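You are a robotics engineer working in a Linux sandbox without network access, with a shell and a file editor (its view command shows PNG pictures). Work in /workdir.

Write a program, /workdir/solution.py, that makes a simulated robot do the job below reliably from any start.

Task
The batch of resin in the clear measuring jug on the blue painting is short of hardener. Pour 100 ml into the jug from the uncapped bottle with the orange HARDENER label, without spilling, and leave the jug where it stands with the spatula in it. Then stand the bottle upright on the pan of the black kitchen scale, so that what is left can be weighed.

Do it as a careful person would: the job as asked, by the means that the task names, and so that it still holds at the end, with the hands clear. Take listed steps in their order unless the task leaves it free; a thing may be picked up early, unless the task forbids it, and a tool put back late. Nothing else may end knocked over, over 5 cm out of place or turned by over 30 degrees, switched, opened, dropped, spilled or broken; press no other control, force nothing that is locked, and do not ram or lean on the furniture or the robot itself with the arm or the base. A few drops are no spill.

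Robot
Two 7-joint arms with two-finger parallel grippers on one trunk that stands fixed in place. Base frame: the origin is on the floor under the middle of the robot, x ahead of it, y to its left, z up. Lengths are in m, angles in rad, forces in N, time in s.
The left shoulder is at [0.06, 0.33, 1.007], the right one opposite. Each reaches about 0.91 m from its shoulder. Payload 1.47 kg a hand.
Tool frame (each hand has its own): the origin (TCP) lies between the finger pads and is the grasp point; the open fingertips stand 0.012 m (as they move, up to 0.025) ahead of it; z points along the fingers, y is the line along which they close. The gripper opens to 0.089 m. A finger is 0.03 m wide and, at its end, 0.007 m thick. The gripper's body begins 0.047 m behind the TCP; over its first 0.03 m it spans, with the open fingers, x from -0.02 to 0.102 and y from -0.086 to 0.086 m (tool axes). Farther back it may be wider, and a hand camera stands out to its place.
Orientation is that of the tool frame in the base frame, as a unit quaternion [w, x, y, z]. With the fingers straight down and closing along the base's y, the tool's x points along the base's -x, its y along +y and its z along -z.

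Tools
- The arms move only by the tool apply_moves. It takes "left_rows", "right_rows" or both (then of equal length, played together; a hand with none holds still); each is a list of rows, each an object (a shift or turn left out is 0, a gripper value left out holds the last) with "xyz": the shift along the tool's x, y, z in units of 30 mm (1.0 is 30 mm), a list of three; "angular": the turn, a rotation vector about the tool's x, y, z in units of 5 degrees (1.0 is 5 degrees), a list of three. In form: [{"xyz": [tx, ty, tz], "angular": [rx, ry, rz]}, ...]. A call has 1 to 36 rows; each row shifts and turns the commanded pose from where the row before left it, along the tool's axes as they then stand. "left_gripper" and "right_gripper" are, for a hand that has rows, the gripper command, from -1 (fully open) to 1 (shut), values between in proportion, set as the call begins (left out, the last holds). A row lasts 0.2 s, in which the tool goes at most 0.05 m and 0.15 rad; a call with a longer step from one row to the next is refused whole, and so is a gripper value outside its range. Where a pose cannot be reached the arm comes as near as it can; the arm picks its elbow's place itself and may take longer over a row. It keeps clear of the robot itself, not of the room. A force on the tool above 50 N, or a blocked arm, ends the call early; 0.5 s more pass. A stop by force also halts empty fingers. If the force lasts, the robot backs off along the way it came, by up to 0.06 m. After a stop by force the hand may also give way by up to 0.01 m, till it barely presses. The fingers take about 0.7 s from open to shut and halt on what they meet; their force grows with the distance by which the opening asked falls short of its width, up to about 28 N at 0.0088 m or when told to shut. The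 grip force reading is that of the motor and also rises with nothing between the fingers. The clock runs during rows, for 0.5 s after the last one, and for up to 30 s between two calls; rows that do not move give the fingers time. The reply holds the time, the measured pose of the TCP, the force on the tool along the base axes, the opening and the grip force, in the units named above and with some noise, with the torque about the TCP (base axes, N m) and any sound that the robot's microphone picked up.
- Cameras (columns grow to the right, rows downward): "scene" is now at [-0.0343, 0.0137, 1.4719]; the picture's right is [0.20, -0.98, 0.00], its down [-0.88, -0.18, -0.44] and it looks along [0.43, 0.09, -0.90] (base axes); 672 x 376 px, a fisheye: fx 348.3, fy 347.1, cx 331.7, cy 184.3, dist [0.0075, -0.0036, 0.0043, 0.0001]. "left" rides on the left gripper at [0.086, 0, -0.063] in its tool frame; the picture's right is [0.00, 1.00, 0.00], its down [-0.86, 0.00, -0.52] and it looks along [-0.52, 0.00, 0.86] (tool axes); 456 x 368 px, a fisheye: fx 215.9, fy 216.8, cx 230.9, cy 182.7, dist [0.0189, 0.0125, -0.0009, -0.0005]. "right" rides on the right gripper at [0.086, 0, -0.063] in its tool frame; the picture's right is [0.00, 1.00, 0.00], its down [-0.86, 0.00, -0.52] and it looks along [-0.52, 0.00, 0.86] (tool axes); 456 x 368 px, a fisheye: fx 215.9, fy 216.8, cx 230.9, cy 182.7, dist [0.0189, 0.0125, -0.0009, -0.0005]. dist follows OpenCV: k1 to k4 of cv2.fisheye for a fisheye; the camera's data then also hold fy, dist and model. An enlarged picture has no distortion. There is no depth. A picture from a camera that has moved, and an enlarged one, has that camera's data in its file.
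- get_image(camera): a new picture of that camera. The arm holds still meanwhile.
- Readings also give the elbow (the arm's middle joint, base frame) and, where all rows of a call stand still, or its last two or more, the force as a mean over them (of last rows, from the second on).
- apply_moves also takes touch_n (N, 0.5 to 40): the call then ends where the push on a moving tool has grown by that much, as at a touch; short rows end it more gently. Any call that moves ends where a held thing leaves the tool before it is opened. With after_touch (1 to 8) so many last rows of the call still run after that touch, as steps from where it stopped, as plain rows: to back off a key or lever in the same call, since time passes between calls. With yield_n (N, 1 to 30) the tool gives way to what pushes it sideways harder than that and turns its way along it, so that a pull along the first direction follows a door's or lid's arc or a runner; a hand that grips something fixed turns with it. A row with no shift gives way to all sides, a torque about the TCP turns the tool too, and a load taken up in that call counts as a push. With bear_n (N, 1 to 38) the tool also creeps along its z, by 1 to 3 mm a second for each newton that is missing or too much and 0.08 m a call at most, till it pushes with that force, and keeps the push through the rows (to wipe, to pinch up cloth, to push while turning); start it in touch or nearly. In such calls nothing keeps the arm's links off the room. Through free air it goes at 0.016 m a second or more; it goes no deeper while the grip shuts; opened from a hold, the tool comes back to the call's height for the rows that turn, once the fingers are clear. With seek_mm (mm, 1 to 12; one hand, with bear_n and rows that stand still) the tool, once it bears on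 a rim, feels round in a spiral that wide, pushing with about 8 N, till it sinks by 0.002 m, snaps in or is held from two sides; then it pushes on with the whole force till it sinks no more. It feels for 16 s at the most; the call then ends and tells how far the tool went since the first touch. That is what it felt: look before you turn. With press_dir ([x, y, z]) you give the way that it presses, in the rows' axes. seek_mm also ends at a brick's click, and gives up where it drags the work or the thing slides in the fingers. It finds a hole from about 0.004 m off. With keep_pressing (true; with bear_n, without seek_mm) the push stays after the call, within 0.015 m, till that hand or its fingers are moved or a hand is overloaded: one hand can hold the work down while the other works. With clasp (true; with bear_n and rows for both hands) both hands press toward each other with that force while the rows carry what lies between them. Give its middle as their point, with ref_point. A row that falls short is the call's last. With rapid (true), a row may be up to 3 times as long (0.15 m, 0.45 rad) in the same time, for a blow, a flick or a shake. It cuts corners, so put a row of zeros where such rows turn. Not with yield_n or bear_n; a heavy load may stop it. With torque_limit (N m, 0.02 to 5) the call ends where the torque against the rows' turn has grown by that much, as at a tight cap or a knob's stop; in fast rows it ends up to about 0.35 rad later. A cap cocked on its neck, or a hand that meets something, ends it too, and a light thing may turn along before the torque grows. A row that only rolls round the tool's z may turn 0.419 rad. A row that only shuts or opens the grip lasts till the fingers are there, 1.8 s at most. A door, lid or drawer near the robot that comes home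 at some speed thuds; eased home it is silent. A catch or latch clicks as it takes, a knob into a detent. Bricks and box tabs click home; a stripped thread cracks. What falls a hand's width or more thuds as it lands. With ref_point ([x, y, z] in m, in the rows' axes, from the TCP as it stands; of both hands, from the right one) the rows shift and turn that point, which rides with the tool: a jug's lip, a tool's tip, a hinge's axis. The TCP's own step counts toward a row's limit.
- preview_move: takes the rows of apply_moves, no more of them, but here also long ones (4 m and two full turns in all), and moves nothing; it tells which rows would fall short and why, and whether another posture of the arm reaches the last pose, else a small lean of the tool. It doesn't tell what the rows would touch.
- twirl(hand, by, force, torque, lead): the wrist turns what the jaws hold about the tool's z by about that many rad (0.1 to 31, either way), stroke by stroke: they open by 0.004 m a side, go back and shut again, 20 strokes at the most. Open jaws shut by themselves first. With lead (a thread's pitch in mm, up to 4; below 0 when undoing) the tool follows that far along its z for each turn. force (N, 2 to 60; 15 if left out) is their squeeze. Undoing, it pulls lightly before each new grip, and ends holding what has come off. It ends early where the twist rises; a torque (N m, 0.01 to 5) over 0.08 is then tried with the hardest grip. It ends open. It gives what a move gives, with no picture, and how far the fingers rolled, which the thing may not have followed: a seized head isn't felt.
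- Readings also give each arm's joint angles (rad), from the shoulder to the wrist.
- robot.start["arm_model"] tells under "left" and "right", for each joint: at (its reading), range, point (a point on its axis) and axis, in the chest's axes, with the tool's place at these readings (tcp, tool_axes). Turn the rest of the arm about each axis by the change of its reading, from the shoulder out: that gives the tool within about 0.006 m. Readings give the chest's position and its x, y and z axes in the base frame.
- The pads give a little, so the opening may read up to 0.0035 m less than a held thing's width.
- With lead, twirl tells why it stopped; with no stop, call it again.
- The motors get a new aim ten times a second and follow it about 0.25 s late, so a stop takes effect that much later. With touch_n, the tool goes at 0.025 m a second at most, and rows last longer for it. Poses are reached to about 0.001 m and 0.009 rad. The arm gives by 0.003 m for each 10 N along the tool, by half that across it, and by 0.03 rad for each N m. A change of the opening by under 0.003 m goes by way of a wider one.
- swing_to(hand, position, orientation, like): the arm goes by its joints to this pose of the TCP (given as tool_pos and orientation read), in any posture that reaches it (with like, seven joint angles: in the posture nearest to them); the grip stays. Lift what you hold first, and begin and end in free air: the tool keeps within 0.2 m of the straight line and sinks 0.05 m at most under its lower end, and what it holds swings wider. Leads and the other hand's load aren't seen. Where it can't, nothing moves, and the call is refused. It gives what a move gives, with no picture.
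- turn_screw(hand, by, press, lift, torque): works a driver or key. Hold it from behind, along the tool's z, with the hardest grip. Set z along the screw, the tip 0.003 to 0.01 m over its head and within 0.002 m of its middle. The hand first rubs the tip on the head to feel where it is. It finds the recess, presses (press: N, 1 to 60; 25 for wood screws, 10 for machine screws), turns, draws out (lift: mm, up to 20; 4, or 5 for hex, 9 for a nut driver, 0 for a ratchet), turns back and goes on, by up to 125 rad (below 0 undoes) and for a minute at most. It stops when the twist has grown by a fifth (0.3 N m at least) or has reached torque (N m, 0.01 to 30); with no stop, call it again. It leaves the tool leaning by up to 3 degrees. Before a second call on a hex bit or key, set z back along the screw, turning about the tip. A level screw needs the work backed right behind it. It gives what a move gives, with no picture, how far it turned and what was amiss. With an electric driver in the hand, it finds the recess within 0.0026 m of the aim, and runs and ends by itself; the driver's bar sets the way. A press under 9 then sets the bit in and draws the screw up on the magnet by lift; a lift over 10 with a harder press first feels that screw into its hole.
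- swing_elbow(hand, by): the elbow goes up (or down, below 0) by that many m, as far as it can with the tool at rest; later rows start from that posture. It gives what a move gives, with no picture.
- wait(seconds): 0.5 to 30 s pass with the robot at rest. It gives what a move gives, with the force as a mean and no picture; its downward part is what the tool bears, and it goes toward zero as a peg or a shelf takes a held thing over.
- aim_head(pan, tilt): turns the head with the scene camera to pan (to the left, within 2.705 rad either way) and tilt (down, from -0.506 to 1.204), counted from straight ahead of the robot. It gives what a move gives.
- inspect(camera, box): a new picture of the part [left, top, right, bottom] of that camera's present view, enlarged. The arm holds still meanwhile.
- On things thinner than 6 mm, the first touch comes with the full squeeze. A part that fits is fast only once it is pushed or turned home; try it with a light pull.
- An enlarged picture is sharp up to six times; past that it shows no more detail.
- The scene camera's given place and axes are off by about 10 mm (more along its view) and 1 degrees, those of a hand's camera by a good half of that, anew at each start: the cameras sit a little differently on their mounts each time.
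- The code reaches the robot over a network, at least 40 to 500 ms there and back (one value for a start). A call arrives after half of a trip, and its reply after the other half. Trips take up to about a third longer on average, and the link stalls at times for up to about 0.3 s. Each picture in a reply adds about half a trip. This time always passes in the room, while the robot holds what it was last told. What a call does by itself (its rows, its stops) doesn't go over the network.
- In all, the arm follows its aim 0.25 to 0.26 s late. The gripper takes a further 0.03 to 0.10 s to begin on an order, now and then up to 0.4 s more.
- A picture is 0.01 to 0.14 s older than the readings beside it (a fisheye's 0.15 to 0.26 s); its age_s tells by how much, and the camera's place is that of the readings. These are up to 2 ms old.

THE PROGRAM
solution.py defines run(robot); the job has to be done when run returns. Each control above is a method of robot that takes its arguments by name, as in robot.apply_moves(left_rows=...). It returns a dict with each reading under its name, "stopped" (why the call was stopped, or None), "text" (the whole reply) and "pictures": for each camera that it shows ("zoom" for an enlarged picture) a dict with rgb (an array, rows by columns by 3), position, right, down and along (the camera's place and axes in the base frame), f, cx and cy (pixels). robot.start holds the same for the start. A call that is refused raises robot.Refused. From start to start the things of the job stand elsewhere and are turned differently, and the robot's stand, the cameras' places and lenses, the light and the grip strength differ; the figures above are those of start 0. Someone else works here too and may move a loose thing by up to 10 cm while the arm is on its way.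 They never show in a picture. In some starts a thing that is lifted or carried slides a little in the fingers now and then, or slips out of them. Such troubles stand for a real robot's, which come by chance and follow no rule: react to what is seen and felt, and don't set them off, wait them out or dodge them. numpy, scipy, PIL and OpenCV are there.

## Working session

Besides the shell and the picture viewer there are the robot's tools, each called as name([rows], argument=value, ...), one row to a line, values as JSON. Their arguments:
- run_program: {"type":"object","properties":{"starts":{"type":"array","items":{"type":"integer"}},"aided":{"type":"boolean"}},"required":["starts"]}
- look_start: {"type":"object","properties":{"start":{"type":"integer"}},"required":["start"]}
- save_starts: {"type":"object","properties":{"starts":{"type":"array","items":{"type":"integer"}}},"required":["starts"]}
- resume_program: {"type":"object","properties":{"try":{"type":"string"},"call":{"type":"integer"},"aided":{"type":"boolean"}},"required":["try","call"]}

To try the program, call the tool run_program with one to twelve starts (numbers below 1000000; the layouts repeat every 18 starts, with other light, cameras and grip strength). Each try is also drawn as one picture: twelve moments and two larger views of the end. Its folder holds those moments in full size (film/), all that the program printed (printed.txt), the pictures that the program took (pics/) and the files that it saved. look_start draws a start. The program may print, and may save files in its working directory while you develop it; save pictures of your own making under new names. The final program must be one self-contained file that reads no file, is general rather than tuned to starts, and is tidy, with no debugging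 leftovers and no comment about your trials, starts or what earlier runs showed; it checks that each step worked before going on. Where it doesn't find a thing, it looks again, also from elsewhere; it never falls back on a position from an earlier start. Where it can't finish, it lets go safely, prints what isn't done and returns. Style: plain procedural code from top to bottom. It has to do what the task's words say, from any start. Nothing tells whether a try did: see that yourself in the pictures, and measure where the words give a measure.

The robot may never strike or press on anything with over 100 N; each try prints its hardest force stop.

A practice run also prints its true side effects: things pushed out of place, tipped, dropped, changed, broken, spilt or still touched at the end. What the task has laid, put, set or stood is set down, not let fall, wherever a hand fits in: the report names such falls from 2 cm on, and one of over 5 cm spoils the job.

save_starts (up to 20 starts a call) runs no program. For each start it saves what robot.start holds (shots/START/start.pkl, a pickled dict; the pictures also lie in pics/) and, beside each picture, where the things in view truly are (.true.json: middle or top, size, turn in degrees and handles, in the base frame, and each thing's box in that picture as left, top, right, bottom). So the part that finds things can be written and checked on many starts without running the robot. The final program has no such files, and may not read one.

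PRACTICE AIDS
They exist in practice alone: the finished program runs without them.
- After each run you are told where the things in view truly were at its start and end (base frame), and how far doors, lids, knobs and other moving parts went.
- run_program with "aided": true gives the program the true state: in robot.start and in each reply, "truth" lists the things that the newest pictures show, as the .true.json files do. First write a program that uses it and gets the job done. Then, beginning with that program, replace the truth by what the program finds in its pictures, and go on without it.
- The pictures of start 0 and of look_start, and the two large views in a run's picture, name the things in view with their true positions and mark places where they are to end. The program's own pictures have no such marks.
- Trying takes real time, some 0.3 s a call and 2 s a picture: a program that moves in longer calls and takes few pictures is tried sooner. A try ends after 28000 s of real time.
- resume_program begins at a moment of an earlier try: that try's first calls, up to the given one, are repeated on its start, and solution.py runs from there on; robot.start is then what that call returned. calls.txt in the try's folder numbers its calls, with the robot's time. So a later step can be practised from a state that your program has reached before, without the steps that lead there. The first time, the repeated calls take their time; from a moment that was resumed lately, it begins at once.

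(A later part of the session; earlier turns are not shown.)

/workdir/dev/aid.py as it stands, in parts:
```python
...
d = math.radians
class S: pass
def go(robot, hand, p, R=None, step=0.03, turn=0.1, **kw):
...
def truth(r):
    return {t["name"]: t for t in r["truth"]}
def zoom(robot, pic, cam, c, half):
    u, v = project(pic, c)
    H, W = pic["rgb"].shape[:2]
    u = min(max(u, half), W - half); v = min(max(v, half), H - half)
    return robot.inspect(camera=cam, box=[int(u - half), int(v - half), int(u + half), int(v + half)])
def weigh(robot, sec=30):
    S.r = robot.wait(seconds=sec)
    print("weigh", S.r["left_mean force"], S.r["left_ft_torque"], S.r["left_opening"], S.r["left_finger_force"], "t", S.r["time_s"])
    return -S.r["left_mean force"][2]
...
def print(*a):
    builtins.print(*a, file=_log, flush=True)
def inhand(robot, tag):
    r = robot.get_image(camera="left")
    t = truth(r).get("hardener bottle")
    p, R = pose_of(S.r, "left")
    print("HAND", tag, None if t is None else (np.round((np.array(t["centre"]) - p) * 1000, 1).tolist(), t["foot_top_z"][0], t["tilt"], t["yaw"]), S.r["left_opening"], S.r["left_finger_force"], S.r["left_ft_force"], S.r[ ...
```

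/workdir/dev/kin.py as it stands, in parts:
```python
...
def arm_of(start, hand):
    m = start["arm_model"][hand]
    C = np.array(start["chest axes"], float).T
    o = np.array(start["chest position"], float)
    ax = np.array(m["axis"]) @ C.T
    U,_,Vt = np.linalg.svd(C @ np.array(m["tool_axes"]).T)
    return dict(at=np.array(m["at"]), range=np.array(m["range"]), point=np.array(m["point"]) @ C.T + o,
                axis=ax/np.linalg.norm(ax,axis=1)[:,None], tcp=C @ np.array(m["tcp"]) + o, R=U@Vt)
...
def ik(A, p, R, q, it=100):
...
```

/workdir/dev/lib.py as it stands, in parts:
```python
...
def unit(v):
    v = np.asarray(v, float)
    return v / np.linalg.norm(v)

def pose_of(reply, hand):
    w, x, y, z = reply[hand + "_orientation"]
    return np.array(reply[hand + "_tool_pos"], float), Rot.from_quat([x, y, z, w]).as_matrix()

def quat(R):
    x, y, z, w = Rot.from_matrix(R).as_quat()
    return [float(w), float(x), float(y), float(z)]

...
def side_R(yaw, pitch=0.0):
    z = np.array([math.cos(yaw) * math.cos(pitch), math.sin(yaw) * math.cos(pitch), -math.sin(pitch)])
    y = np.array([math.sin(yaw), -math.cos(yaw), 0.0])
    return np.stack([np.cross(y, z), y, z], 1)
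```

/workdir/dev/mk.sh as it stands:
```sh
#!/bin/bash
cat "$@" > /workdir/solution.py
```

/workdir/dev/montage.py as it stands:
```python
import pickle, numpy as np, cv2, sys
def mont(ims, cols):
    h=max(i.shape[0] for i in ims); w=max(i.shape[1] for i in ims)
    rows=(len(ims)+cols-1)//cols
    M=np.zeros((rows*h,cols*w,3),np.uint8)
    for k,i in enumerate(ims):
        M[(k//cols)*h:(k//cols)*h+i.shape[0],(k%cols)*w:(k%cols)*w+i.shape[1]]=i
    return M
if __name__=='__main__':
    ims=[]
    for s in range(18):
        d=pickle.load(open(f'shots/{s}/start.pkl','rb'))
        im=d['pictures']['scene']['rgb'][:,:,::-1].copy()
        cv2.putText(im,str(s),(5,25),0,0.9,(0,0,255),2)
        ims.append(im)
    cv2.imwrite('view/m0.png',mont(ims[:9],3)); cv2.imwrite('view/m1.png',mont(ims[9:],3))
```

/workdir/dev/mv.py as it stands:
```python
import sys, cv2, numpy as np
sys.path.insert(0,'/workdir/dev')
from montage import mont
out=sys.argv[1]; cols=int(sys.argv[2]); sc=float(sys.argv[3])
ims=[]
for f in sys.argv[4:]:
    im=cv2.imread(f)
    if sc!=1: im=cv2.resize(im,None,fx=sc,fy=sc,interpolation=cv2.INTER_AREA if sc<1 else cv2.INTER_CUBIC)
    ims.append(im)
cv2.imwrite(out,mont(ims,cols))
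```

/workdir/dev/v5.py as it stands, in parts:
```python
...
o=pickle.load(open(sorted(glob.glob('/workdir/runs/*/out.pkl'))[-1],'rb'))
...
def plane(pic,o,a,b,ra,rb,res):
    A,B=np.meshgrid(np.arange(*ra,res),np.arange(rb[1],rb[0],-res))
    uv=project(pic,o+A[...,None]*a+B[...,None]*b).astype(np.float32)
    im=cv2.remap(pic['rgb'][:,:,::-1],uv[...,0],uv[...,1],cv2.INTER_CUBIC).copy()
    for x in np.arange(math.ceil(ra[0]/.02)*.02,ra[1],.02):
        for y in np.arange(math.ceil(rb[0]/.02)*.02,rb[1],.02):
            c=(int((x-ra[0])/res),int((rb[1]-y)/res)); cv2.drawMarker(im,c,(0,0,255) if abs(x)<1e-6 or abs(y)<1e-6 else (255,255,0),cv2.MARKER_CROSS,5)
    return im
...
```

View /workdir/view/a.png

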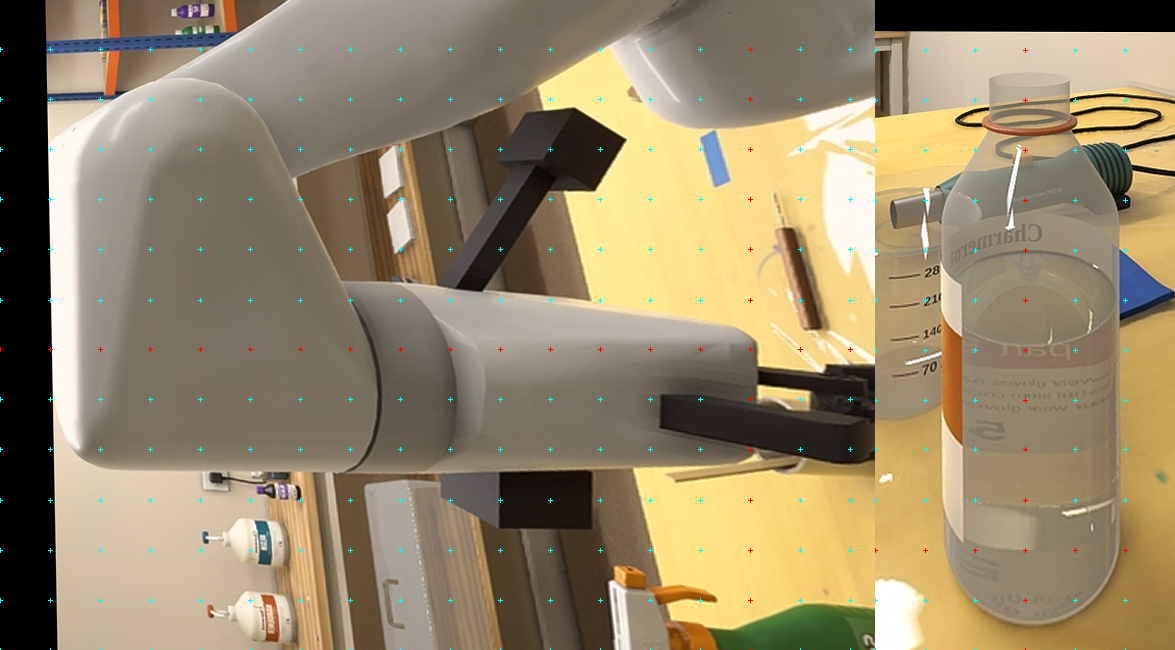

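```bash
cd /workdir; cat > dev/e5.py <<'E'
def run(robot):
    S.r = robot.start
    out = {}
    go(robot, "right", [0.3, -0.38, 1.3])
    robot.aim_head(pan=0.2, tilt=0.25)
    pic = robot.get_image(camera="scene")["pictures"]["scene"]
    c = np.array([0.42, 0.1, 1.4])
    y = unit(c - pic["position"]); x = unit(np.cross(y, [0, 0, -1])); z = np.cross(x, y)
    if z[2] > 0: x, z = -x, -z
    R = np.stack([x, y, z], 1)
    S.r = robot.apply_moves(left_rows=[{}] * 4, left_gripper=1 - 2 * 0.068 / 0.089)
    for name, Q in (("side", R), ("under", R @ Rot.from_euler("z", -90, degrees=True).as_matrix())):
        go(robot, "left", c + 0.07 * z, Q)
        out["p" + name] = pose_of(S.r, "left")
        out[name] = zoom(robot, pic, "scene", c, 105)["pictures"]["zoom"]
    pickle.dump(out, open("out.pkl", "wb"))
    robot.aim_head(pan=2.0, tilt=0)
E
dev/mk.sh dev/lib.py dev/aid.py dev/e5.py; cat > dev/v6.py <<'E'
from v5 import *
p,R=o['pside']
im1=plane(o['side'],p,R[:,2],R[:,0],(-.2,.05),(-.11,.12),.0004)
p,R=o['punder']
im2=plane(o['under'],p-0.04*R[:,0],R[:,2],R[:,1],(-.2,.05),(-.11,.12),.0004)
print(R.T@(o['under']['position']-p))
cv2.imwrite('/workdir/view/a.png',np.hstack([im1,im2]))
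E
```

```text
(no output)
```

run_program(starts=[10])

```text
start 10: the program ran to its end; ended at 13 s after 9 calls; force stops 0; side effects: none; picture: runs/008_start10/film.png
truly, at the start (base frame, m): hardener bottle middle [0.569, 0.019, 0.951], turned 163.0 degrees; measuring jug middle [0.541, 0.441, 1.009], turned -90.0 degrees; kitchen scale pan top [0.538, -0.27, 0.878], turned -90.0 degrees; mixing cup middle [0.45, -0.1, 0.906], turned -90.0 degrees
truly, at the end (base frame, m): hardener bottle middle [0.569, 0.019, 0.951], turned 163.0 degrees; measuring jug middle [0.541, 0.441, 1.009], turned -90.0 degrees; kitchen scale pan top [0.538, -0.27, 0.878], turned -90.0 degrees; lid middle [0.52, -0.45, 1.038], turned -115.0 degrees; resin bottle middle [0.52, -0.45, 0.951], turned -115.0 degrees; lid middle [0.42, -0.4, 0.868], turned -90.0 degrees
truly, parts that move: kitchen scale tare button slides from 0 (shut) to 2 (open) mm: -0 at the start, -0 to -0 on the way, -0 at the end
```

```bash
cd /workdir/dev; rm ../view/a.png; python3 v6.py; cat $(ls -d ../runs/* | tail -1)/log.txt
```

```text
[ 0.1906279  -0.35472076 -0.1444595 ]
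go right [ 0.3  -0.38  1.3 ] err [-0.0005  0.0013  0.0007] [0.002 0.    0.002] [0.757, -0.539, -0.44, 1.407, -0.274, 2.211, -2.936] t 2.8
go left [0.3966 0.0956 1.3342] err [-0.0451  0.0222 -0.0085] [ 0.1132 -0.09    0.5403] [3.081, -0.461, -1.677, 0.476, -0.41, 2.506, -2.943] t 9.5
go left [0.3966 0.0956 1.3342] err [-0.0442  0.0223 -0.0095] [-0.2918 -0.2087 -0.9282] [3.032, -0.454, -1.653, 0.52, -0.393, 2.485, -2.899] t 10.4
```

View /workdir/view/a.png

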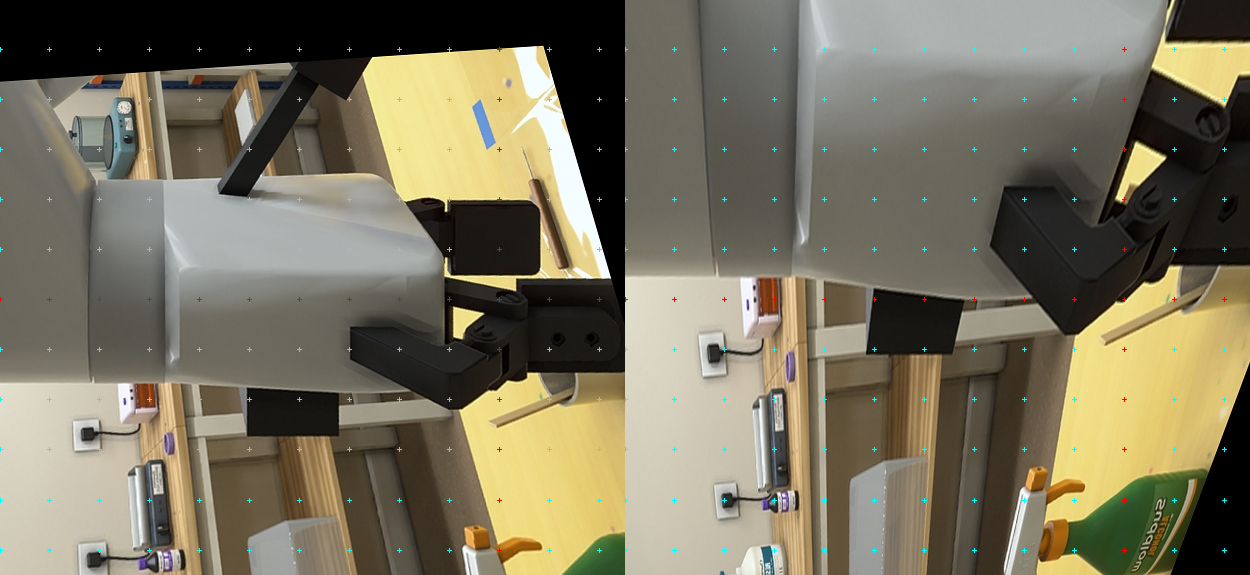

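```bash
cd /workdir; python3 - <<'E'
s=open('dev/e5.py').read()
s=s.replace('go(robot, "left", c + 0.07 * z, Q)','S.r = robot.swing_to(hand="left", position=list(c + 0.07 * z), orientation=quat(Q))')
s=s.replace('c = np.array([0.42, 0.1, 1.4])','c = np.array([0.45, 0.1, 1.33])').replace("c, 105","c, 125").replace("tilt=0.25","tilt=0.35")
s=s.replace('Rot.from_euler("z", -90','Rot.from_euler("z", -90')
open('dev/e5.py','w').write(s)
E
dev/mk.sh dev/lib.py dev/aid.py dev/e5.py
```

```text
(no output)
```

run_program(starts=[10], aided=true)

```text
start 10: the program crashed; ended at 6 s after 5 calls; force stops 0; side effects: none; picture: runs/009_start10/film.png
truly, at the start (base frame, m): hardener bottle middle [0.569, 0.019, 0.951], turned 163.0 degrees; measuring jug middle [0.541, 0.441, 1.009], turned -90.0 degrees; kitchen scale pan top [0.538, -0.27, 0.878], turned -90.0 degrees; mixing cup middle [0.45, -0.1, 0.906], turned -90.0 degrees
truly, at the end (base frame, m): hardener bottle middle [0.569, 0.019, 0.951], turned 163.0 degrees; measuring jug middle [0.541, 0.441, 1.009], turned -90.0 degrees; kitchen scale pan top [0.538, -0.27, 0.878], turned -90.0 degrees; lid middle [0.52, -0.45, 1.038], turned -115.0 degrees; resin bottle middle [0.52, -0.45, 0.951], turned -115.0 degrees; kitchen scale tare button middle [0.434, -0.325, 0.879], slid to -0.0 (shut 0.0, open 0.002); lid middle [0.42, -0.4, 0.868], turned -90.0 degrees
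truly, parts that move: kitchen scale tare button slides from 0 (shut) to 2 (open) mm: -0 at the start, -0 to -0 on the way, -0 at the end
Traceback (most recent call last):
  File "solution.py", line 89, in run
    S.r = robot.swing_to(hand="left", position=list(c + 0.07 * z), orientation=quat(Q))
          ~~~~~~~~~~~~~~^^^^^^^^^^^^^^^^^^^^^^^^^^^^^^^^^^^^^^^^^^^^^^^^^^^^^^^^^^^^^^^
Refused: it found no way there; nothing moved
```

```bash
cd /workdir/dev; rm ../view/a.png; python3 v6.py; cat $(ls -d ../runs/* | tail -1)/log.txt
```

```text
[ 0.1906279  -0.35472076 -0.1444595 ]
go right [ 0.3  -0.38  1.3 ] err [-0.0005  0.0008  0.0007] [0.002 0.    0.002] [0.759, -0.539, -0.442, 1.407, -0.274, 2.211, -2.936] t 2.8
```

View /workdir/view/a.png

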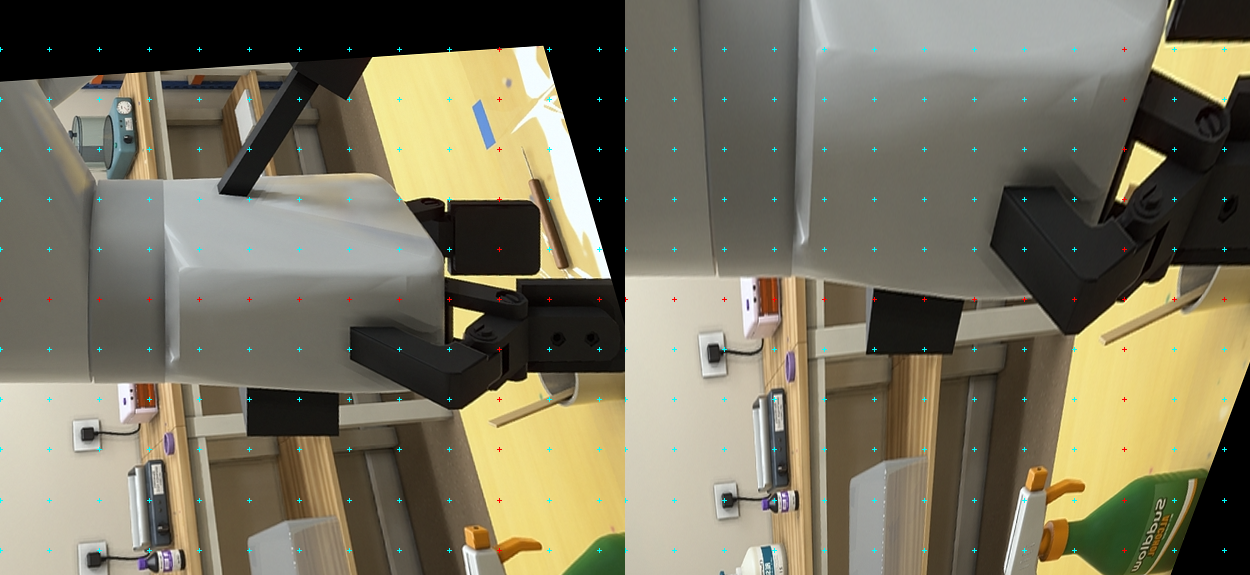

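```bash
cd /workdir; cat > dev/e6.py <<'E'
def run(robot):
    S.r = robot.start
    T = truth(S.r)
    b = np.array(T["hardener bottle"]["centre"]); b[2] = 0.86
    go(robot, "right", [0.3, -0.38, 1.3])
    R = side_R(d(-10), d(18))
    f = unit(R[:, 2] * [1, 1, 0])
    S.r = robot.swing_to(hand="left", position=list(b - 0.12 * f + [0, 0, 0.3]), orientation=quat(R), like=[0.8, -0.2, 0, 2.2, -1.8, 0.6, 2.1])
    for yaw, p in ((5, 18), (5, 25), (5, 32), (-50, 32), (-50, 25), (-50, 38)):
        R = side_R(d(yaw), d(p))
        go(robot, "left", b + [0, 0, 0.2], R)
        go(robot, "left", b + [0, 0, 0.135], R)
        go(robot, "left", b + [0, 0, 0.08], step=0.002, touch_n=2.5)
        q = pose_of(S.r, "left")
        t = truth(robot.get_image(camera="left"))["hardener bottle"]
        print("HAND", yaw, p, q[0] - b, S.r["stopped"], S.r["left_ft_force"], S.r["left_ft_torque"], t["centre"], t["tilt"])
        go(robot, "left", b + [0, 0, 0.2], R)
    robot.aim_head(pan=2.0, tilt=0)
E
dev/mk.sh dev/lib.py dev/aid.py dev/e6.py
```

```text
(no output)
```

run_program(starts=[2], aided=true)

```text
start 2: the program ran to its end; ended at 71 s after 33 calls; force stops 0; side effects: none; picture: runs/010_start2/film.png
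truly, at the start (base frame, m): hardener bottle middle [0.577, -0.136, 0.951], turned 97.0 degrees; measuring jug middle [0.541, 0.391, 1.009], turned -90.0 degrees; kitchen scale pan top [0.538, -0.32, 0.878], turned -90.0 degrees; mixing cup middle [0.45, -0.15, 0.906], turned -90.0 degrees; stand cup middle [0.449, 0.177, 0.89], turned -70.0 degrees
truly, at the end (base frame, m): hardener bottle middle [0.577, -0.136, 0.951], turned 98.0 degrees; measuring jug middle [0.541, 0.391, 1.009], turned -90.0 degrees; kitchen scale pan top [0.538, -0.32, 0.878], turned -90.0 degrees; mixing cup middle [0.67, -0.05, 0.906], turned -90.0 degrees; mixing cup middle [0.454, -0.149, 0.906], turned -88.0 degrees; microfibre cloth middle [0.714, -0.178, 0.863], its own corners [[0.653, -0.113, 0.863], [0.651, -0.233, 0.866], [0.771, -0.242, 0.863], [0.773, -0.121, 0.863]], 100% lying open; notched spreader middle [0.471, 0.004, 0.861], turned -98.0 degrees; kitchen scale middle [0.52, -0.32, 0.869], turned -90.0 degrees; heat gun switch middle [0.82, -0.206, 0.916], slid to 0.0 (shut 0.0, open 0.012); mixing cup middle [0.705, 0.073, 0.906], turned -90.0 degrees; heat gun middle [0.82, -0.205, 0.889], turned -90.0 degrees; kitchen scale tare button middle [0.434, -0.375, 0.879], slid to -0.0 (shut 0.0, open 0.002); lid middle [0.52, -0.5, 1.038], turned -115.0 degrees; fourth drawer middle [0.538, 0.0, 0.719], slid to 0.0 (shut 0.0, open 0.36); stand cup middle [0.449, 0.177, 0.89], turned -70.0 degrees; stand cup middle [0.665, 0.195, 0.89], turned -10.0 degrees
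truly, parts that move: kitchen scale tare button slides from 0 (shut) to 2 (open) mm: -0 at the start, -0 to -0 on the way, -0 at the end; fourth drawer slides from 0 (shut) to 360 (open) mm: 0 at the start, 0 to 0 on the way, 0 at the end; alcohol spray bottle trigger turns from 0 (shut) to 20 (open) degrees: -0 at the start, -0 to -0 on the way, -0 at the end; heat gun switch slides from 0 (shut) to 12 (open) mm: 0 at the start, 0 to 0 on the way, 0 at the end
```

```bash
cd /workdir; grep -B2 HAND $(ls -d runs/* | tail -1)/log.txt | grep -v STOP | cut -c1-260
```

```text
go left [ 0.577 -0.136  0.94 ] err [-0.0004 -0.0015  0.0107] [-0.0012 -0.0001  0.0016] [1.051, 0.565, -0.105, 1.693, -1.6, 0.932, 2.194] t 16.5
HAND 5 18 [-0.0004 -0.0015  0.0907] stopped in row 24 (left hand): the force on the tool changed by as much as was asked; the commanded pose now lies on the row's line, as far along as the tool got [-0.8, -0.4, 0.3] [-0.01, 0.05, 0.01] [0.577, -0.136, 0.951] 0
--
go left [ 0.577 -0.136  0.94 ] err [0.001  0.     0.0158] [0. 0. 0.] [0.998, 0.536, -0.073, 1.672, -1.464, 0.867, 2.053] t 26.6
HAND 5 25 [0.001  0.     0.0958] stopped in row 24 (left hand): the force on the tool changed by as much as was asked; the commanded pose now lies on the row's line, as far along as the tool got [0.2, -0.5, -0.4] [0.01, -0.01, 0.03] [0.577, -0.136, 0.951] 0
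--
go left [ 0.577 -0.136  0.94 ] err [ 0.0002 -0.0013  0.0216] [-0.001  -0.      0.0017] [0.948, 0.517, -0.037, 1.641, -1.297, 0.824, 1.89] t 35.7
HAND 5 32 [ 0.0002 -0.0013  0.1016] stopped in row 19 (left hand): the force on the tool changed by as much as was asked; the commanded pose now lies on the row's line, as far along as the tool got [-1.2, 0.6, -1.0] [0.02, -0.03, -0.03] [0.577, -0.136, 0.952] 
--
go left [ 0.577 -0.136  0.94 ] err [0.0001 0.0002 0.0208] [0. 0. 0.] [0.504, 0.476, 0.099, 1.962, -0.658, -0.349, 0.436] t 47.9
HAND -50 32 [0.0001 0.0002 0.1008] stopped in row 20 (left hand): the force on the tool changed by as much as was asked; the commanded pose now lies on the row's line, as far along as the tool got [-0.6, 0.3, 0.1] [-0.02, -0.03, 0.0] [0.577, -0.136, 0.952] 0
--
go left [ 0.577 -0.136  0.94 ] err [-0.0011  0.0004  0.0107] [0. 0. 0.] [0.632, 0.541, -0.03, 2.016, -0.461, -0.592, 0.291] t 57.9
HAND -50 25 [-0.0011  0.0004  0.0907] stopped in row 24 (left hand): the force on the tool changed by as much as was asked; the commanded pose now lies on the row's line, as far along as the tool got [-0.5, 0.8, -0.1] [-0.03, 0.01, 0.02] [0.577, -0.136, 0.952]
--
go left [ 0.577 -0.136  0.94 ] err [0.0005 0.0011 0.0286] [0.0027 0.0037 0.0025] [0.112, 0.513, 0.55, 1.854, -1.075, -0.049, 0.702] t 66.5
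HAND -50 38 [0.0005 0.0011 0.1086] stopped in row 16 (left hand): the force on the tool changed by as much as was asked; the commanded pose now lies on the row's line, as far along as the tool got [-0.6, 1.0, 0.3] [-0.02, -0.06, 0.0] [0.577, -0.136, 0.951] 0
```

```bash
cd /workdir
cat > dev/pourgeo.py <<'E'
from lib import *
d=math.radians
S_=np.array([0.001,0.004,0.133,0.161,0.183]); R_=np.array([0.031,0.0343,0.0343,0.0153,0.0153])
def kept(tilt):
    s=np.linspace(0.001,0.183,1000); r=np.interp(s,S_,R_)
    # liquid where u > c (u toward the pour side)
    c=np.clip((R_[-1]-(0.183-s)/math.tan(tilt))/r,-1,1)
    return np.trapezoid(r*r*(np.arccos(c)-c*np.sqrt(1-c*c)),s)*1e6
def box(x,y,z,n=5):
    return np.array(np.meshgrid(np.linspace(*x,n),np.linspace(*y,n),np.linspace(*z,n))).reshape(3,-1).T
def hand():
    P=[]
    for sg in (1,-1):
        for z,y in zip(np.linspace(.018,-.09,23),np.interp(np.linspace(.018,-.09,23),[-.09,-.055,-.025,-.015,.018],[.05,.077,.062,.05,.042])):
            P+= [[x,sg*yy,z] for x in (-.016,0,.016) for yy in (y,y-.008)]
    for z in np.linspace(-.047,-.147,11):
        w=np.interp(z,[-.147,-.047],[.038,.02]); P+=[[x,y,z] for x in np.linspace(-w,w,5) for y in np.linspace(-.052,.052,7)]
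    for z in np.linspace(-.147,-.29,10):
        P+=[[.045*math.cos(a),.045*math.sin(a),z] for a in np.linspace(0,6.28,16)]
    return np.vstack([P,box((.07,.102),(-.015,.015),(-.085,-.05)),box((-.06,-.03),(-.02,.02),(-.115,-.08))])
def bottle():
    s=np.linspace(0,.183,30); a=np.linspace(0,6.28,24)
    r=np.interp(s,S_,R_+.001)
    return np.array([[ri*math.cos(b),ri*math.sin(b),si] for si,ri in zip(s,r) for b in a])
HAND=hand(); BOT=bottle()
def clear(P):
    # jug axis at origin, rim z=0; spout toward -y
    def cyl(c,r):
        dr=np.hypot(P[:,0]-c[0],P[:,1]-c[1])-r; dz=P[:,2]
        return np.where((dr<0)&(dz<0),np.maximum(dr,dz),np.hypot(np.maximum(dr,0),np.maximum(dz,0))).min()
    a=np.array([.035,-.003,-.031]); v=unit([math.sin(d(31))*math.cos(d(-16)),math.sin(d(31))*math.sin(d(-16)),math.cos(d(31))])
    t=np.clip((P-a)@v,-.12,.122); sp=np.linalg.norm(P-a-t[:,None]*v,axis=1).min()-.012
    return min(cyl((0,0),.065),cyl((0,-.06),.018),cyl((0,.1),.03)),sp
def config(p,h,yaw,az,tilt,lip):
    u=np.array([math.cos(az),math.sin(az),0]); Q=Rot.from_rotvec(np.cross([0,0,1],u)*tilt).as_matrix()
    R=Q@side_R(yaw,p); foot=lip-Q@(np.array([0,0,.183])+.016*u); tcp=foot+Q@[0,0,h]
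    return tcp,R,np.vstack([HAND@R.T+tcp,BOT@Q.T+foot])
if __name__=='__main__':
    print([(t,round(kept(d(t)))) for t in (1,40,50,55,60,65,70,72,74,76,78,80,82,84,86,88)])
    for p,h in ((18,.10),(30,.107)):
      for rel in (90,75,60,45):
        for lipxy in ((-.01,-.02),(-.02,-.025)):
          az=75; out=[]
          for tilt in (60,70,80):
            for z in np.arange(0.01,.2,.002):
                c=clear(config(d(p),h,d(az-rel),d(az),d(tilt),np.r_[lipxy,z])[2])
                if c[0]>.015: break
            out.append((round(z*1000),round(c[1]*1000)))
          print(p,h,'rel',rel,lipxy,out)
E
cd dev; python3 pourgeo.py
```

```text
[(1, 560), (40, 550), (50, 540), (55, 529), (60, 513), (65, 490), (70, 455), (72, 435), (74, 410), (76, 379), (78, 343), (80, 306), (82, 268), (84, 229), (86, 191), (88, 154)]
18 0.1 rel 90 (-0.01, -0.02) [(98, 79), (88, 79), (74, 72)]
18 0.1 rel 90 (-0.02, -0.025) [(92, 87), (78, 84), (40, 66)]
18 0.1 rel 75 (-0.01, -0.02) [(80, 73), (68, 70), (48, 60)]
18 0.1 rel 75 (-0.02, -0.025) [(76, 82), (50, 71), (40, 66)]
18 0.1 rel 60 (-0.01, -0.02) [(80, 73), (62, 67), (44, 58)]
18 0.1 rel 60 (-0.02, -0.025) [(72, 81), (50, 71), (40, 66)]
18 0.1 rel 45 (-0.01, -0.02) [(76, 71), (54, 63), (44, 58)]
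18 0.1 rel 45 (-0.02, -0.025) [(62, 77), (50, 71), (40, 66)]
30 0.107 rel 90 (-0.01, -0.02) [(96, 78), (88, 79), (82, 76)]
30 0.107 rel 90 (-0.02, -0.025) [(90, 86), (84, 87), (78, 82)]
30 0.107 rel 75 (-0.01, -0.02) [(80, 73), (72, 72), (64, 68)]
30 0.107 rel 75 (-0.02, -0.025) [(76, 82), (68, 79), (40, 65)]
30 0.107 rel 60 (-0.01, -0.02) [(80, 73), (66, 69), (44, 58)]
30 0.107 rel 60 (-0.02, -0.025) [(74, 81), (50, 71), (40, 66)]
30 0.107 rel 45 (-0.01, -0.02) [(76, 71), (54, 63), (44, 58)]
30 0.107 rel 45 (-0.02, -0.025) [(62, 77), (50, 71), (40, 66)]
```

```bash
cd /workdir; cat > dev/k3.py <<'E'
from kin import *
from pourgeo import config
import json
np.set_printoptions(precision=2, suppress=True, linewidth=200)
d=math.radians
s = pickle.load(open('/workdir/shots/0/start.pkl', 'rb')); A = arm_of(s, 'left')
def lay(k):
    T={}
    for c in ['scene','left','right']:
        for t in json.load(open(f'/workdir/shots/{k}/pics/000_{c}.true.json'))['things']: T[t['name']]=t
    return np.array(T['hardener bottle']['centre']), np.array(T['measuring jug']['centre'])+[0,-.026,0], np.array(T['kitchen scale pan']['top'])
def follow(q,path):
    Q=[]; bad=0
    for (p0,R0),(p1,R1) in zip(path,path[1:]):
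        rv=Rot.from_matrix(R0.T@R1).as_rotvec(); n=int(max(np.linalg.norm(p1-p0)/.02,np.linalg.norm(rv)/.06))+1
        for i in range(1,n+1):
            q,ok=ik(A,p0+(p1-p0)*i/n,R0@Rot.from_rotvec(rv*i/n).as_matrix(),q,30); bad+=not ok; Q.append(q)
    return np.array(Q),bad
if __name__=='__main__':
  for like in ([0.8,-0.2,0,2.2,-1.8,0.6,2.1],[0.9,0.2,0,2.3,0.8,-0.8,-0.3]):
   for pyaw,az in ((10,80),(20,90)):
    print(like,pyaw,az)
    for k in (17,4,14,12,8,7):
        b,j,sc=lay(k); p=d(30); h=.107
        gy=math.atan2(b[1]-.1,b[0]); R=side_R(gy,p); g=np.r_[b[:2],.86+h]; f=np.array([math.cos(gy),math.sin(gy),0])
        pre=g-.06*f+[0,0,.09]
        q,ok=ik(A,pre+[0,0,.1],R,like)
        lip=np.r_[j[:2],1.079]+[-.02,-.025,.05]; u=np.array([math.cos(d(az)),math.sin(d(az)),0])
        t80=config(p,h,d(pyaw),d(az),d(84),lip)[:2]; t60=config(p,h,d(pyaw),d(az),d(60),lip-.04*u+[0,0,.03])[:2]
        st=(np.r_[j[:2],1.12]-.17*u,side_R(d(pyaw),p))
        sy=math.atan2(sc[1]-.1,sc[0]); Rs=side_R(sy,p)
        path=[(pre+[0,0,.1],R),(pre,R),(g,R),(g+[0,0,.13],R),st,t60,t80,t60,st,(sc+[0,0,h+.11],Rs),(sc+[0,0,h],Rs)]
        Q,bad=follow(q,path)
        print(k,ok,bad,'min',Q.min(0),'max',Q.max(0),'step',round(np.abs(np.diff(Q,axis=0)).max(),2))
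E
cd dev; python3 k3.py
```

```text
[0.8, -0.2, 0, 2.2, -1.8, 0.6, 2.1] 10 80
17 True 0 min [ 0.66 -1.57 -0.9   1.72 -1.74  0.26  1.28] max [ 0.96  0.42  0.14  2.81 -0.63  0.87  2.15] step 0.09
4 True 0 min [ 0.66 -1.57 -0.9   1.72 -1.87  0.27  1.27] max [ 0.95  0.42  0.16  2.81 -0.61  0.83  2.19] step 0.09
14 True 0 min [ 0.74 -1.1  -0.87  1.16 -1.7   0.14  0.97] max [ 0.98  0.79  0.26  2.77 -0.73  0.83  1.89] step 0.1
12 True 0 min [ 0.54 -1.2  -1.06  1.46 -1.92  0.21  1.17] max [ 1.03  0.6   0.13  2.6  -0.52  0.58  2.19] step 0.09
8 True 0 min [ 0.53 -1.2  -1.06  1.46 -1.83  0.22  1.17] max [ 1.03  0.6   0.14  2.6  -0.51  0.55  2.06] step 0.1
7 True 0 min [ 0.65 -1.25 -0.93  1.41 -1.89  0.22  1.14] max [ 0.96  0.64  0.21  2.76 -0.64  0.74  2.19] step 0.09
[0.8, -0.2, 0, 2.2, -1.8, 0.6, 2.1] 20 90
17 True 0 min [ 0.62 -1.43 -0.85  1.72 -1.75  0.27  1.34] max [ 0.93  0.42  0.17  2.86 -0.77  0.91  2.15] step 0.09
4 True 0 min [ 0.62 -1.43 -0.85  1.72 -1.87  0.27  1.34] max [ 0.93  0.42  0.18  2.86 -0.77  0.91  2.19] step 0.09
14 True 0 min [ 0.76 -0.86 -0.72  1.16 -1.7  -0.04  0.97] max [ 0.97  0.79  0.25  2.75 -0.96  0.99  2.04] step 0.1
12 True 0 min [ 0.55 -1.   -1.02  1.46 -1.92  0.1   1.18] max [ 0.95  0.6   0.14  2.63 -0.66  0.72  2.19] step 0.09
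8 True 0 min [ 0.55 -1.   -1.02  1.46 -1.83  0.1   1.18] max [ 0.95  0.6   0.14  2.63 -0.66  0.72  2.06] step 0.1
7 True 0 min [ 0.64 -1.04 -0.84  1.41 -1.89  0.09  1.14] max [ 0.95  0.64  0.22  2.77 -0.81  0.89  2.19] step 0.09
[0.9, 0.2, 0, 2.3, 0.8, -0.8, -0.3] 10 80
17 True 0 min [ 0.91 -1.3  -0.7   1.15  1.41 -1.06 -1.99] max [ 1.24  0.6   0.36  2.55  2.48 -0.5  -0.6 ] step 0.16
4 True 0 min [ 0.92 -1.31 -0.69  1.15  1.28 -1.   -1.99] max [ 1.26  0.6   0.34  2.47  2.47 -0.49 -0.69] step 0.17
14 True 11 min [ 0.9  -0.93 -0.68  0.63  1.58 -1.02 -2.27] max [ 1.21  1.17  0.99  2.34  2.51 -0.39 -1.32] step 0.49
12 True 5 min [ 0.77 -1.04 -1.   -0.03  1.23 -1.01 -2.55] max [ 1.35  1.36  1.01  2.25  2.67 -0.56 -0.67] step 0.55
8 True 5 min [ 0.8  -1.05 -1.   -0.03  1.38 -1.01 -2.55] max [ 1.35  1.36  1.    2.25  2.65 -0.49 -0.93] step 0.56
7 True 5 min [ 0.85 -1.06 -0.77  0.51  1.26 -1.   -2.31] max [ 1.23  1.12  1.    2.29  2.53 -0.5  -0.68] step 0.51
[0.9, 0.2, 0, 2.3, 0.8, -0.8, -0.3] 20 90
17 True 0 min [ 0.87 -1.17 -0.6   1.15  1.41 -1.07 -1.98] max [ 1.22  0.6   0.37  2.55  2.4  -0.51 -0.6 ] step 0.16
4 True 0 min [ 0.9  -1.17 -0.59  1.15  1.28 -1.08 -1.99] max [ 1.26  0.6   0.35  2.44  2.38 -0.49 -0.69] step 0.16
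14 True 12 min [ 0.91 -0.76 -0.43  0.26  1.59 -1.12 -2.5 ] max [ 1.19  1.3   1.02  2.41  2.34 -0.26 -0.95] step 0.51
12 True 5 min [ 0.76 -0.87 -0.92 -0.03  1.23 -1.01 -2.55] max [ 1.18  1.36  1.    2.21  2.66 -0.39 -0.67] step 0.56
8 True 5 min [ 0.79 -0.87 -0.92 -0.03  1.38 -1.01 -2.55] max [ 1.19  1.36  1.    2.15  2.63 -0.39 -0.93] step 0.58
7 True 6 min [ 0.85 -0.89 -0.61  0.27  1.26 -1.05 -2.47] max [ 1.05  1.17  1.02  2.37  2.43 -0.36 -0.68] step 0.36
```

```bash
cd /workdir; cat > dev/e7.py <<'E'
def config(p,h,yaw,az,tilt,lip):
    u=np.array([math.cos(az),math.sin(az),0]); Q=Rot.from_rotvec(np.cross([0,0,1],u)*tilt).as_matrix()
    R=Q@side_R(yaw,p); foot=lip-Q@(np.array([0,0,.183])+.016*u); tcp=foot+Q@[0,0,h]
    return tcp,R
def run(robot):
    S.r = robot.start
    T = truth(S.r)
    b = np.array(T["hardener bottle"]["centre"]); b[2] = 0.86
    j = np.array(T["measuring jug"]["centre"]) + [0, -.026, 0]; sc = np.array(T["kitchen scale pan"]["top"])
    go(robot, "right", [0.3, -0.38, 1.3])
    robot.aim_head(pan=0.55, tilt=0.7)
    sp = robot.get_image(camera="scene")["pictures"]["scene"]
    zoom(robot, sp, "scene", j, 60)
    p = d(30); h = .107
    gy = math.atan2(b[1] - .1, b[0]); R = side_R(gy, p); g = b + [0, 0, h]; f = np.array([math.cos(gy), math.sin(gy), 0])
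    pre = g - .06 * f + [0, 0, .09]
    S.r = robot.swing_to(hand="left", position=list(pre + [0, 0, .1]), orientation=quat(R), like=[0.8, -0.2, 0, 2.2, -1.8, 0.6, 2.1])
    go(robot, "left", pre); robot.get_image(camera="left")
    go(robot, "left", g, touch_n=4)
    S.r = robot.apply_moves(left_rows=[{}] * 5, left_gripper=1 - 2 * .057 / .089)
    inhand(robot, "shut")
    go(robot, "left", g + [0, 0, .13], step=.008)
    inhand(robot, "lift")
    pyaw, az = d(15), d(85); u = np.array([math.cos(az), math.sin(az), 0])
    st = (np.r_[j[:2], 1.12] - .17 * u, side_R(pyaw, p))
    go(robot, "left", *st, step=.015, turn=.05)
    inhand(robot, "stage")
    zoom(robot, sp, "scene", j, 90)
    w0 = (weigh(robot) + weigh(robot)) / 2
    lip = np.r_[j[:2], 1.079] + [-.02, -.025, .055]
    go(robot, "left", *config(p, h, pyaw, az, d(60), lip - .04 * u + [0, 0, .03]), step=.008, turn=.04)
    for tilt in (72, 76, 77, 78, 79, 80, 81, 82, 83, 84, 85):
        go(robot, "left", *config(p, h, pyaw, az, d(tilt), lip), step=.005, turn=.01)
        inhand(robot, tilt)
        if tilt in (72, 80, 82): zoom(robot, sp, "scene", lip - [0, 0, .05], 70)
        ws = [w0 - weigh(robot, s) for s in (5, 10, 20)]
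        print("POUR", tilt, np.array(ws))
        if ws[-1] > .92: break
    go(robot, "left", *config(p, h, pyaw, az, d(70), lip), step=.005, turn=.04)
    go(robot, "left", *config(p, h, pyaw, az, d(60), lip - .04 * u + [0, 0, .03]), step=.008, turn=.04)
    go(robot, "left", *st, step=.008, turn=.04)
    print("POUR end", w0 - weigh(robot), w0 - weigh(robot), w0)
    sy = math.atan2(sc[1] - .1, sc[0]); Rs = side_R(sy, p)
    go(robot, "left", sc + [0, 0, h + .11], Rs, step=.015, turn=.05)
    inhand(robot, "over")
    zoom(robot, sp, "scene", j, 60)
    go(robot, "left", sc + [0, 0, h + .04], Rs, step=.01)
    go(robot, "left", sc + [0, 0, h - .02], Rs, step=.002, touch_n=3)
    inhand(robot, "down")
    S.r = robot.apply_moves(left_rows=[{}] * 5, left_gripper=-1)
    q = pose_of(S.r, "left")[0]; f = np.array([math.cos(sy), math.sin(sy), 0])
    go(robot, "left", q - .07 * f + [0, 0, .07], step=.01)
    go(robot, "left", q - .2 * f + [0, 0, .15], step=.02)
    robot.aim_head(pan=-0.6, tilt=0.9)
    sp = robot.get_image(camera="scene")["pictures"]["scene"]
    zoom(robot, sp, "scene", sc, 70)
E
dev/mk.sh dev/lib.py dev/aid.py dev/e7.py
```

```text
(no output)
```

run_program(starts=[5], aided=true)

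```text
start 5: the program crashed; ended at 179 s after 29 calls; force stops 0; side effects: hardener bottle tipped; hardener bottle is still touched; picture: runs/011_start5/film.png
truly, at the start (base frame, m): hardener bottle middle [0.56, -0.069, 0.951], turned 92.0 degrees; measuring jug middle [0.541, 0.391, 1.009], turned -90.0 degrees; kitchen scale pan top [0.538, -0.32, 0.878], turned -90.0 degrees; mixing cup middle [0.45, -0.15, 0.906], turned -90.0 degrees; stand cup middle [0.449, 0.177, 0.89], turned -70.0 degrees; silicone spatula middle [0.576, 0.362, 1.048], turned -106.0 degrees
truly, at the end (base frame, m): hardener bottle middle [0.515, 0.248, 1.127], turned 157.0 degrees; measuring jug middle [0.541, 0.391, 1.009], turned -90.0 degrees; kitchen scale pan top [0.538, -0.32, 0.878], turned -90.0 degrees; silicone spatula middle [0.576, 0.362, 1.048], turned -106.0 degrees; stand cup middle [0.449, 0.177, 0.89], turned -70.0 degrees; pour painting middle [0.553, 0.454, 0.929], turned -89.0 degrees; stand cup middle [0.665, 0.195, 0.89], turned -10.0 degrees; mixing cup middle [0.705, 0.073, 0.906], turned -90.0 degrees; lid middle [0.52, -0.5, 1.038], turned -115.0 degrees; notched spreader middle [0.471, 0.004, 0.861], turned -98.0 degrees; mixing cup middle [0.67, -0.05, 0.906], turned -90.0 degrees; resin bottle middle [0.52, -0.5, 0.951], turned -115.0 degrees; kitchen scale tare button middle [0.434, -0.375, 0.879], slid to -0.0 (shut 0.0, open 0.002); lid middle [0.42, -0.45, 0.868], turned -90.0 degrees
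truly, parts that move: kitchen scale tare button slides from 0 (shut) to 2 (open) mm: -0 at the start, -0 to -0 on the way, -0 at the end; fourth drawer slides from 0 (shut) to 360 (open) mm: 0 at the start, 0 to 0 on the way, 0 at the end; alcohol spray bottle trigger turns from 0 (shut) to 20 (open) degrees: -0 at the start, -0 to -0 on the way, -0 at the end; heat gun switch slides from 0 (shut) to 12 (open) mm: 0 at the start, 0 to 0 on the way, 0 at the end
Traceback (most recent call last):
  File "solution.py", line 112, in run
    ws = [w0 - weigh(robot, s) for s in (5, 10, 20)]
               ~~~~~^^^^^^^^^^
  File "solution.py", line 65, in weigh
    S.r = robot.wait(seconds=sec)
          ~~~~~~~~~~^^^^^^^^^^^^^
Refused: the controller broke the call off; the robot may have moved
```

```bash
cd /workdir; R=$(ls -d runs/* | tail -1); grep -v weigh $R/log.txt | sed -E 's/go left \[[^]]*\] err \[[^]]*\] \[[^]]*\]/go/' | cut -c1-170; ls $R/pics | grep png | tr '\n' ' '
```

```text
go right [ 0.3  -0.38  1.3 ] err [ 0.0008  0.0004 -0.0009] [0.002 0.002 0.   ] [0.833, -0.56, -0.466, 1.412, -0.3, 2.218, -2.897] t 2.5
go [1.105, -0.075, -0.339, 2.185, -1.518, 0.424, 1.744] t 11.4
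go [1.098, 0.262, -0.435, 2.0, -1.845, 0.284, 2.152] t 16.9
HAND shut ([0.7, 0.2, -15.7], 0.86, 0, 92.0) 0.068 27.8 [0.5, 0.8, -0.4] 19.0 [] None
go [1.073, 0.063, -0.382, 1.974, -1.265, 0.353, 1.477] t 23.6
HAND lift ([0.7, -0.8, -15.6], 0.988, 0, 92.0) 0.068 27.9 [1.0, 0.8, -4.1] 23.6 [] None
go [0.965, -0.499, -0.396, 2.388, -1.37, 0.862, 1.597] t 28.4
HAND stage ([1.3, 0.7, -15.2], 1.012, 0, 123.0) 0.068 28.0 [0.1, -0.7, -3.8] 28.4 [] None
go [1.049, -0.883, -0.815, 2.532, -1.068, 0.356, 1.761] t 96.9
go [1.059, -0.998, -1.0, 2.587, -1.051, 0.23, 1.712] t 101.8
HAND 72 ([-0.2, -14.9, -5.4], 1.046, 72, 153.0) 0.068 27.7 [0.0, 0.8, -3.1] 101.8 [] None
POUR 72 [ 0.09 -0.02 -0.02]
go [1.072, -1.014, -1.009, 2.585, -1.023, 0.216, 1.73] t 142.3
HAND 76 ([0.1, -14.6, -4.4], 1.057, 76, 157.0) 0.068 28.0 [0.0, 0.3, -3.7] 142.3 [] None
000_left.png 000_right.png 000_scene.png 003_scene.png 004_zoom.png 008_left.png 012_left.png 015_left.png 017_left.png 019_zoom.png 027_left.png 029_zoom.png 037_left.png 
```

```bash
cd /workdir; R=$(ls -d runs/* | tail -1); tail -4 $R/calls.txt; tail -4 $R/log.txt | cut -c1-200; ls $R/film; python3 dev/mv.py view/a.png 3 0.75 $R/pics/004_zoom.png $R/pics/029_zoom.png $(ls $R/film/* | tail -1) $R/pics/008_left.png $R/pics/017_left.png $R/pics/037_left.png
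```

```text
25 142.3 s apply_moves
26 142.6 s get_image
27 148.6 s wait
28 159.3 s wait
go left [0.5142 0.2627 1.1311] err [ 0.0007 -0.0001  0.0003] [ 0.0058 -0.0005  0.0066] [1.072, -1.014, -1.009, 2.585, -1.023, 0.216, 1.73] t 142.3
HAND 76 ([0.1, -14.6, -4.4], 1.057, 76, 157.0) 0.068 28.0 [0.0, 0.3, -3.7] 142.3 [] None
weigh [-0.07, -0.05, -3.66] [0.1, -0.02, 0.0] 0.0675 28.1 t 148.6
weigh [-0.1, 0.01, -3.71] [0.14, -0.01, -0.01] 0.0675 27.7 t 159.3
00_0s.png
01_4s.png
02_17s.png
03_24s.png
04_60s.png
05_91s.png
06_102s.png
07_108s.png
08_140s.png
09_149s.png
10_179s.png
11_179s.png
```

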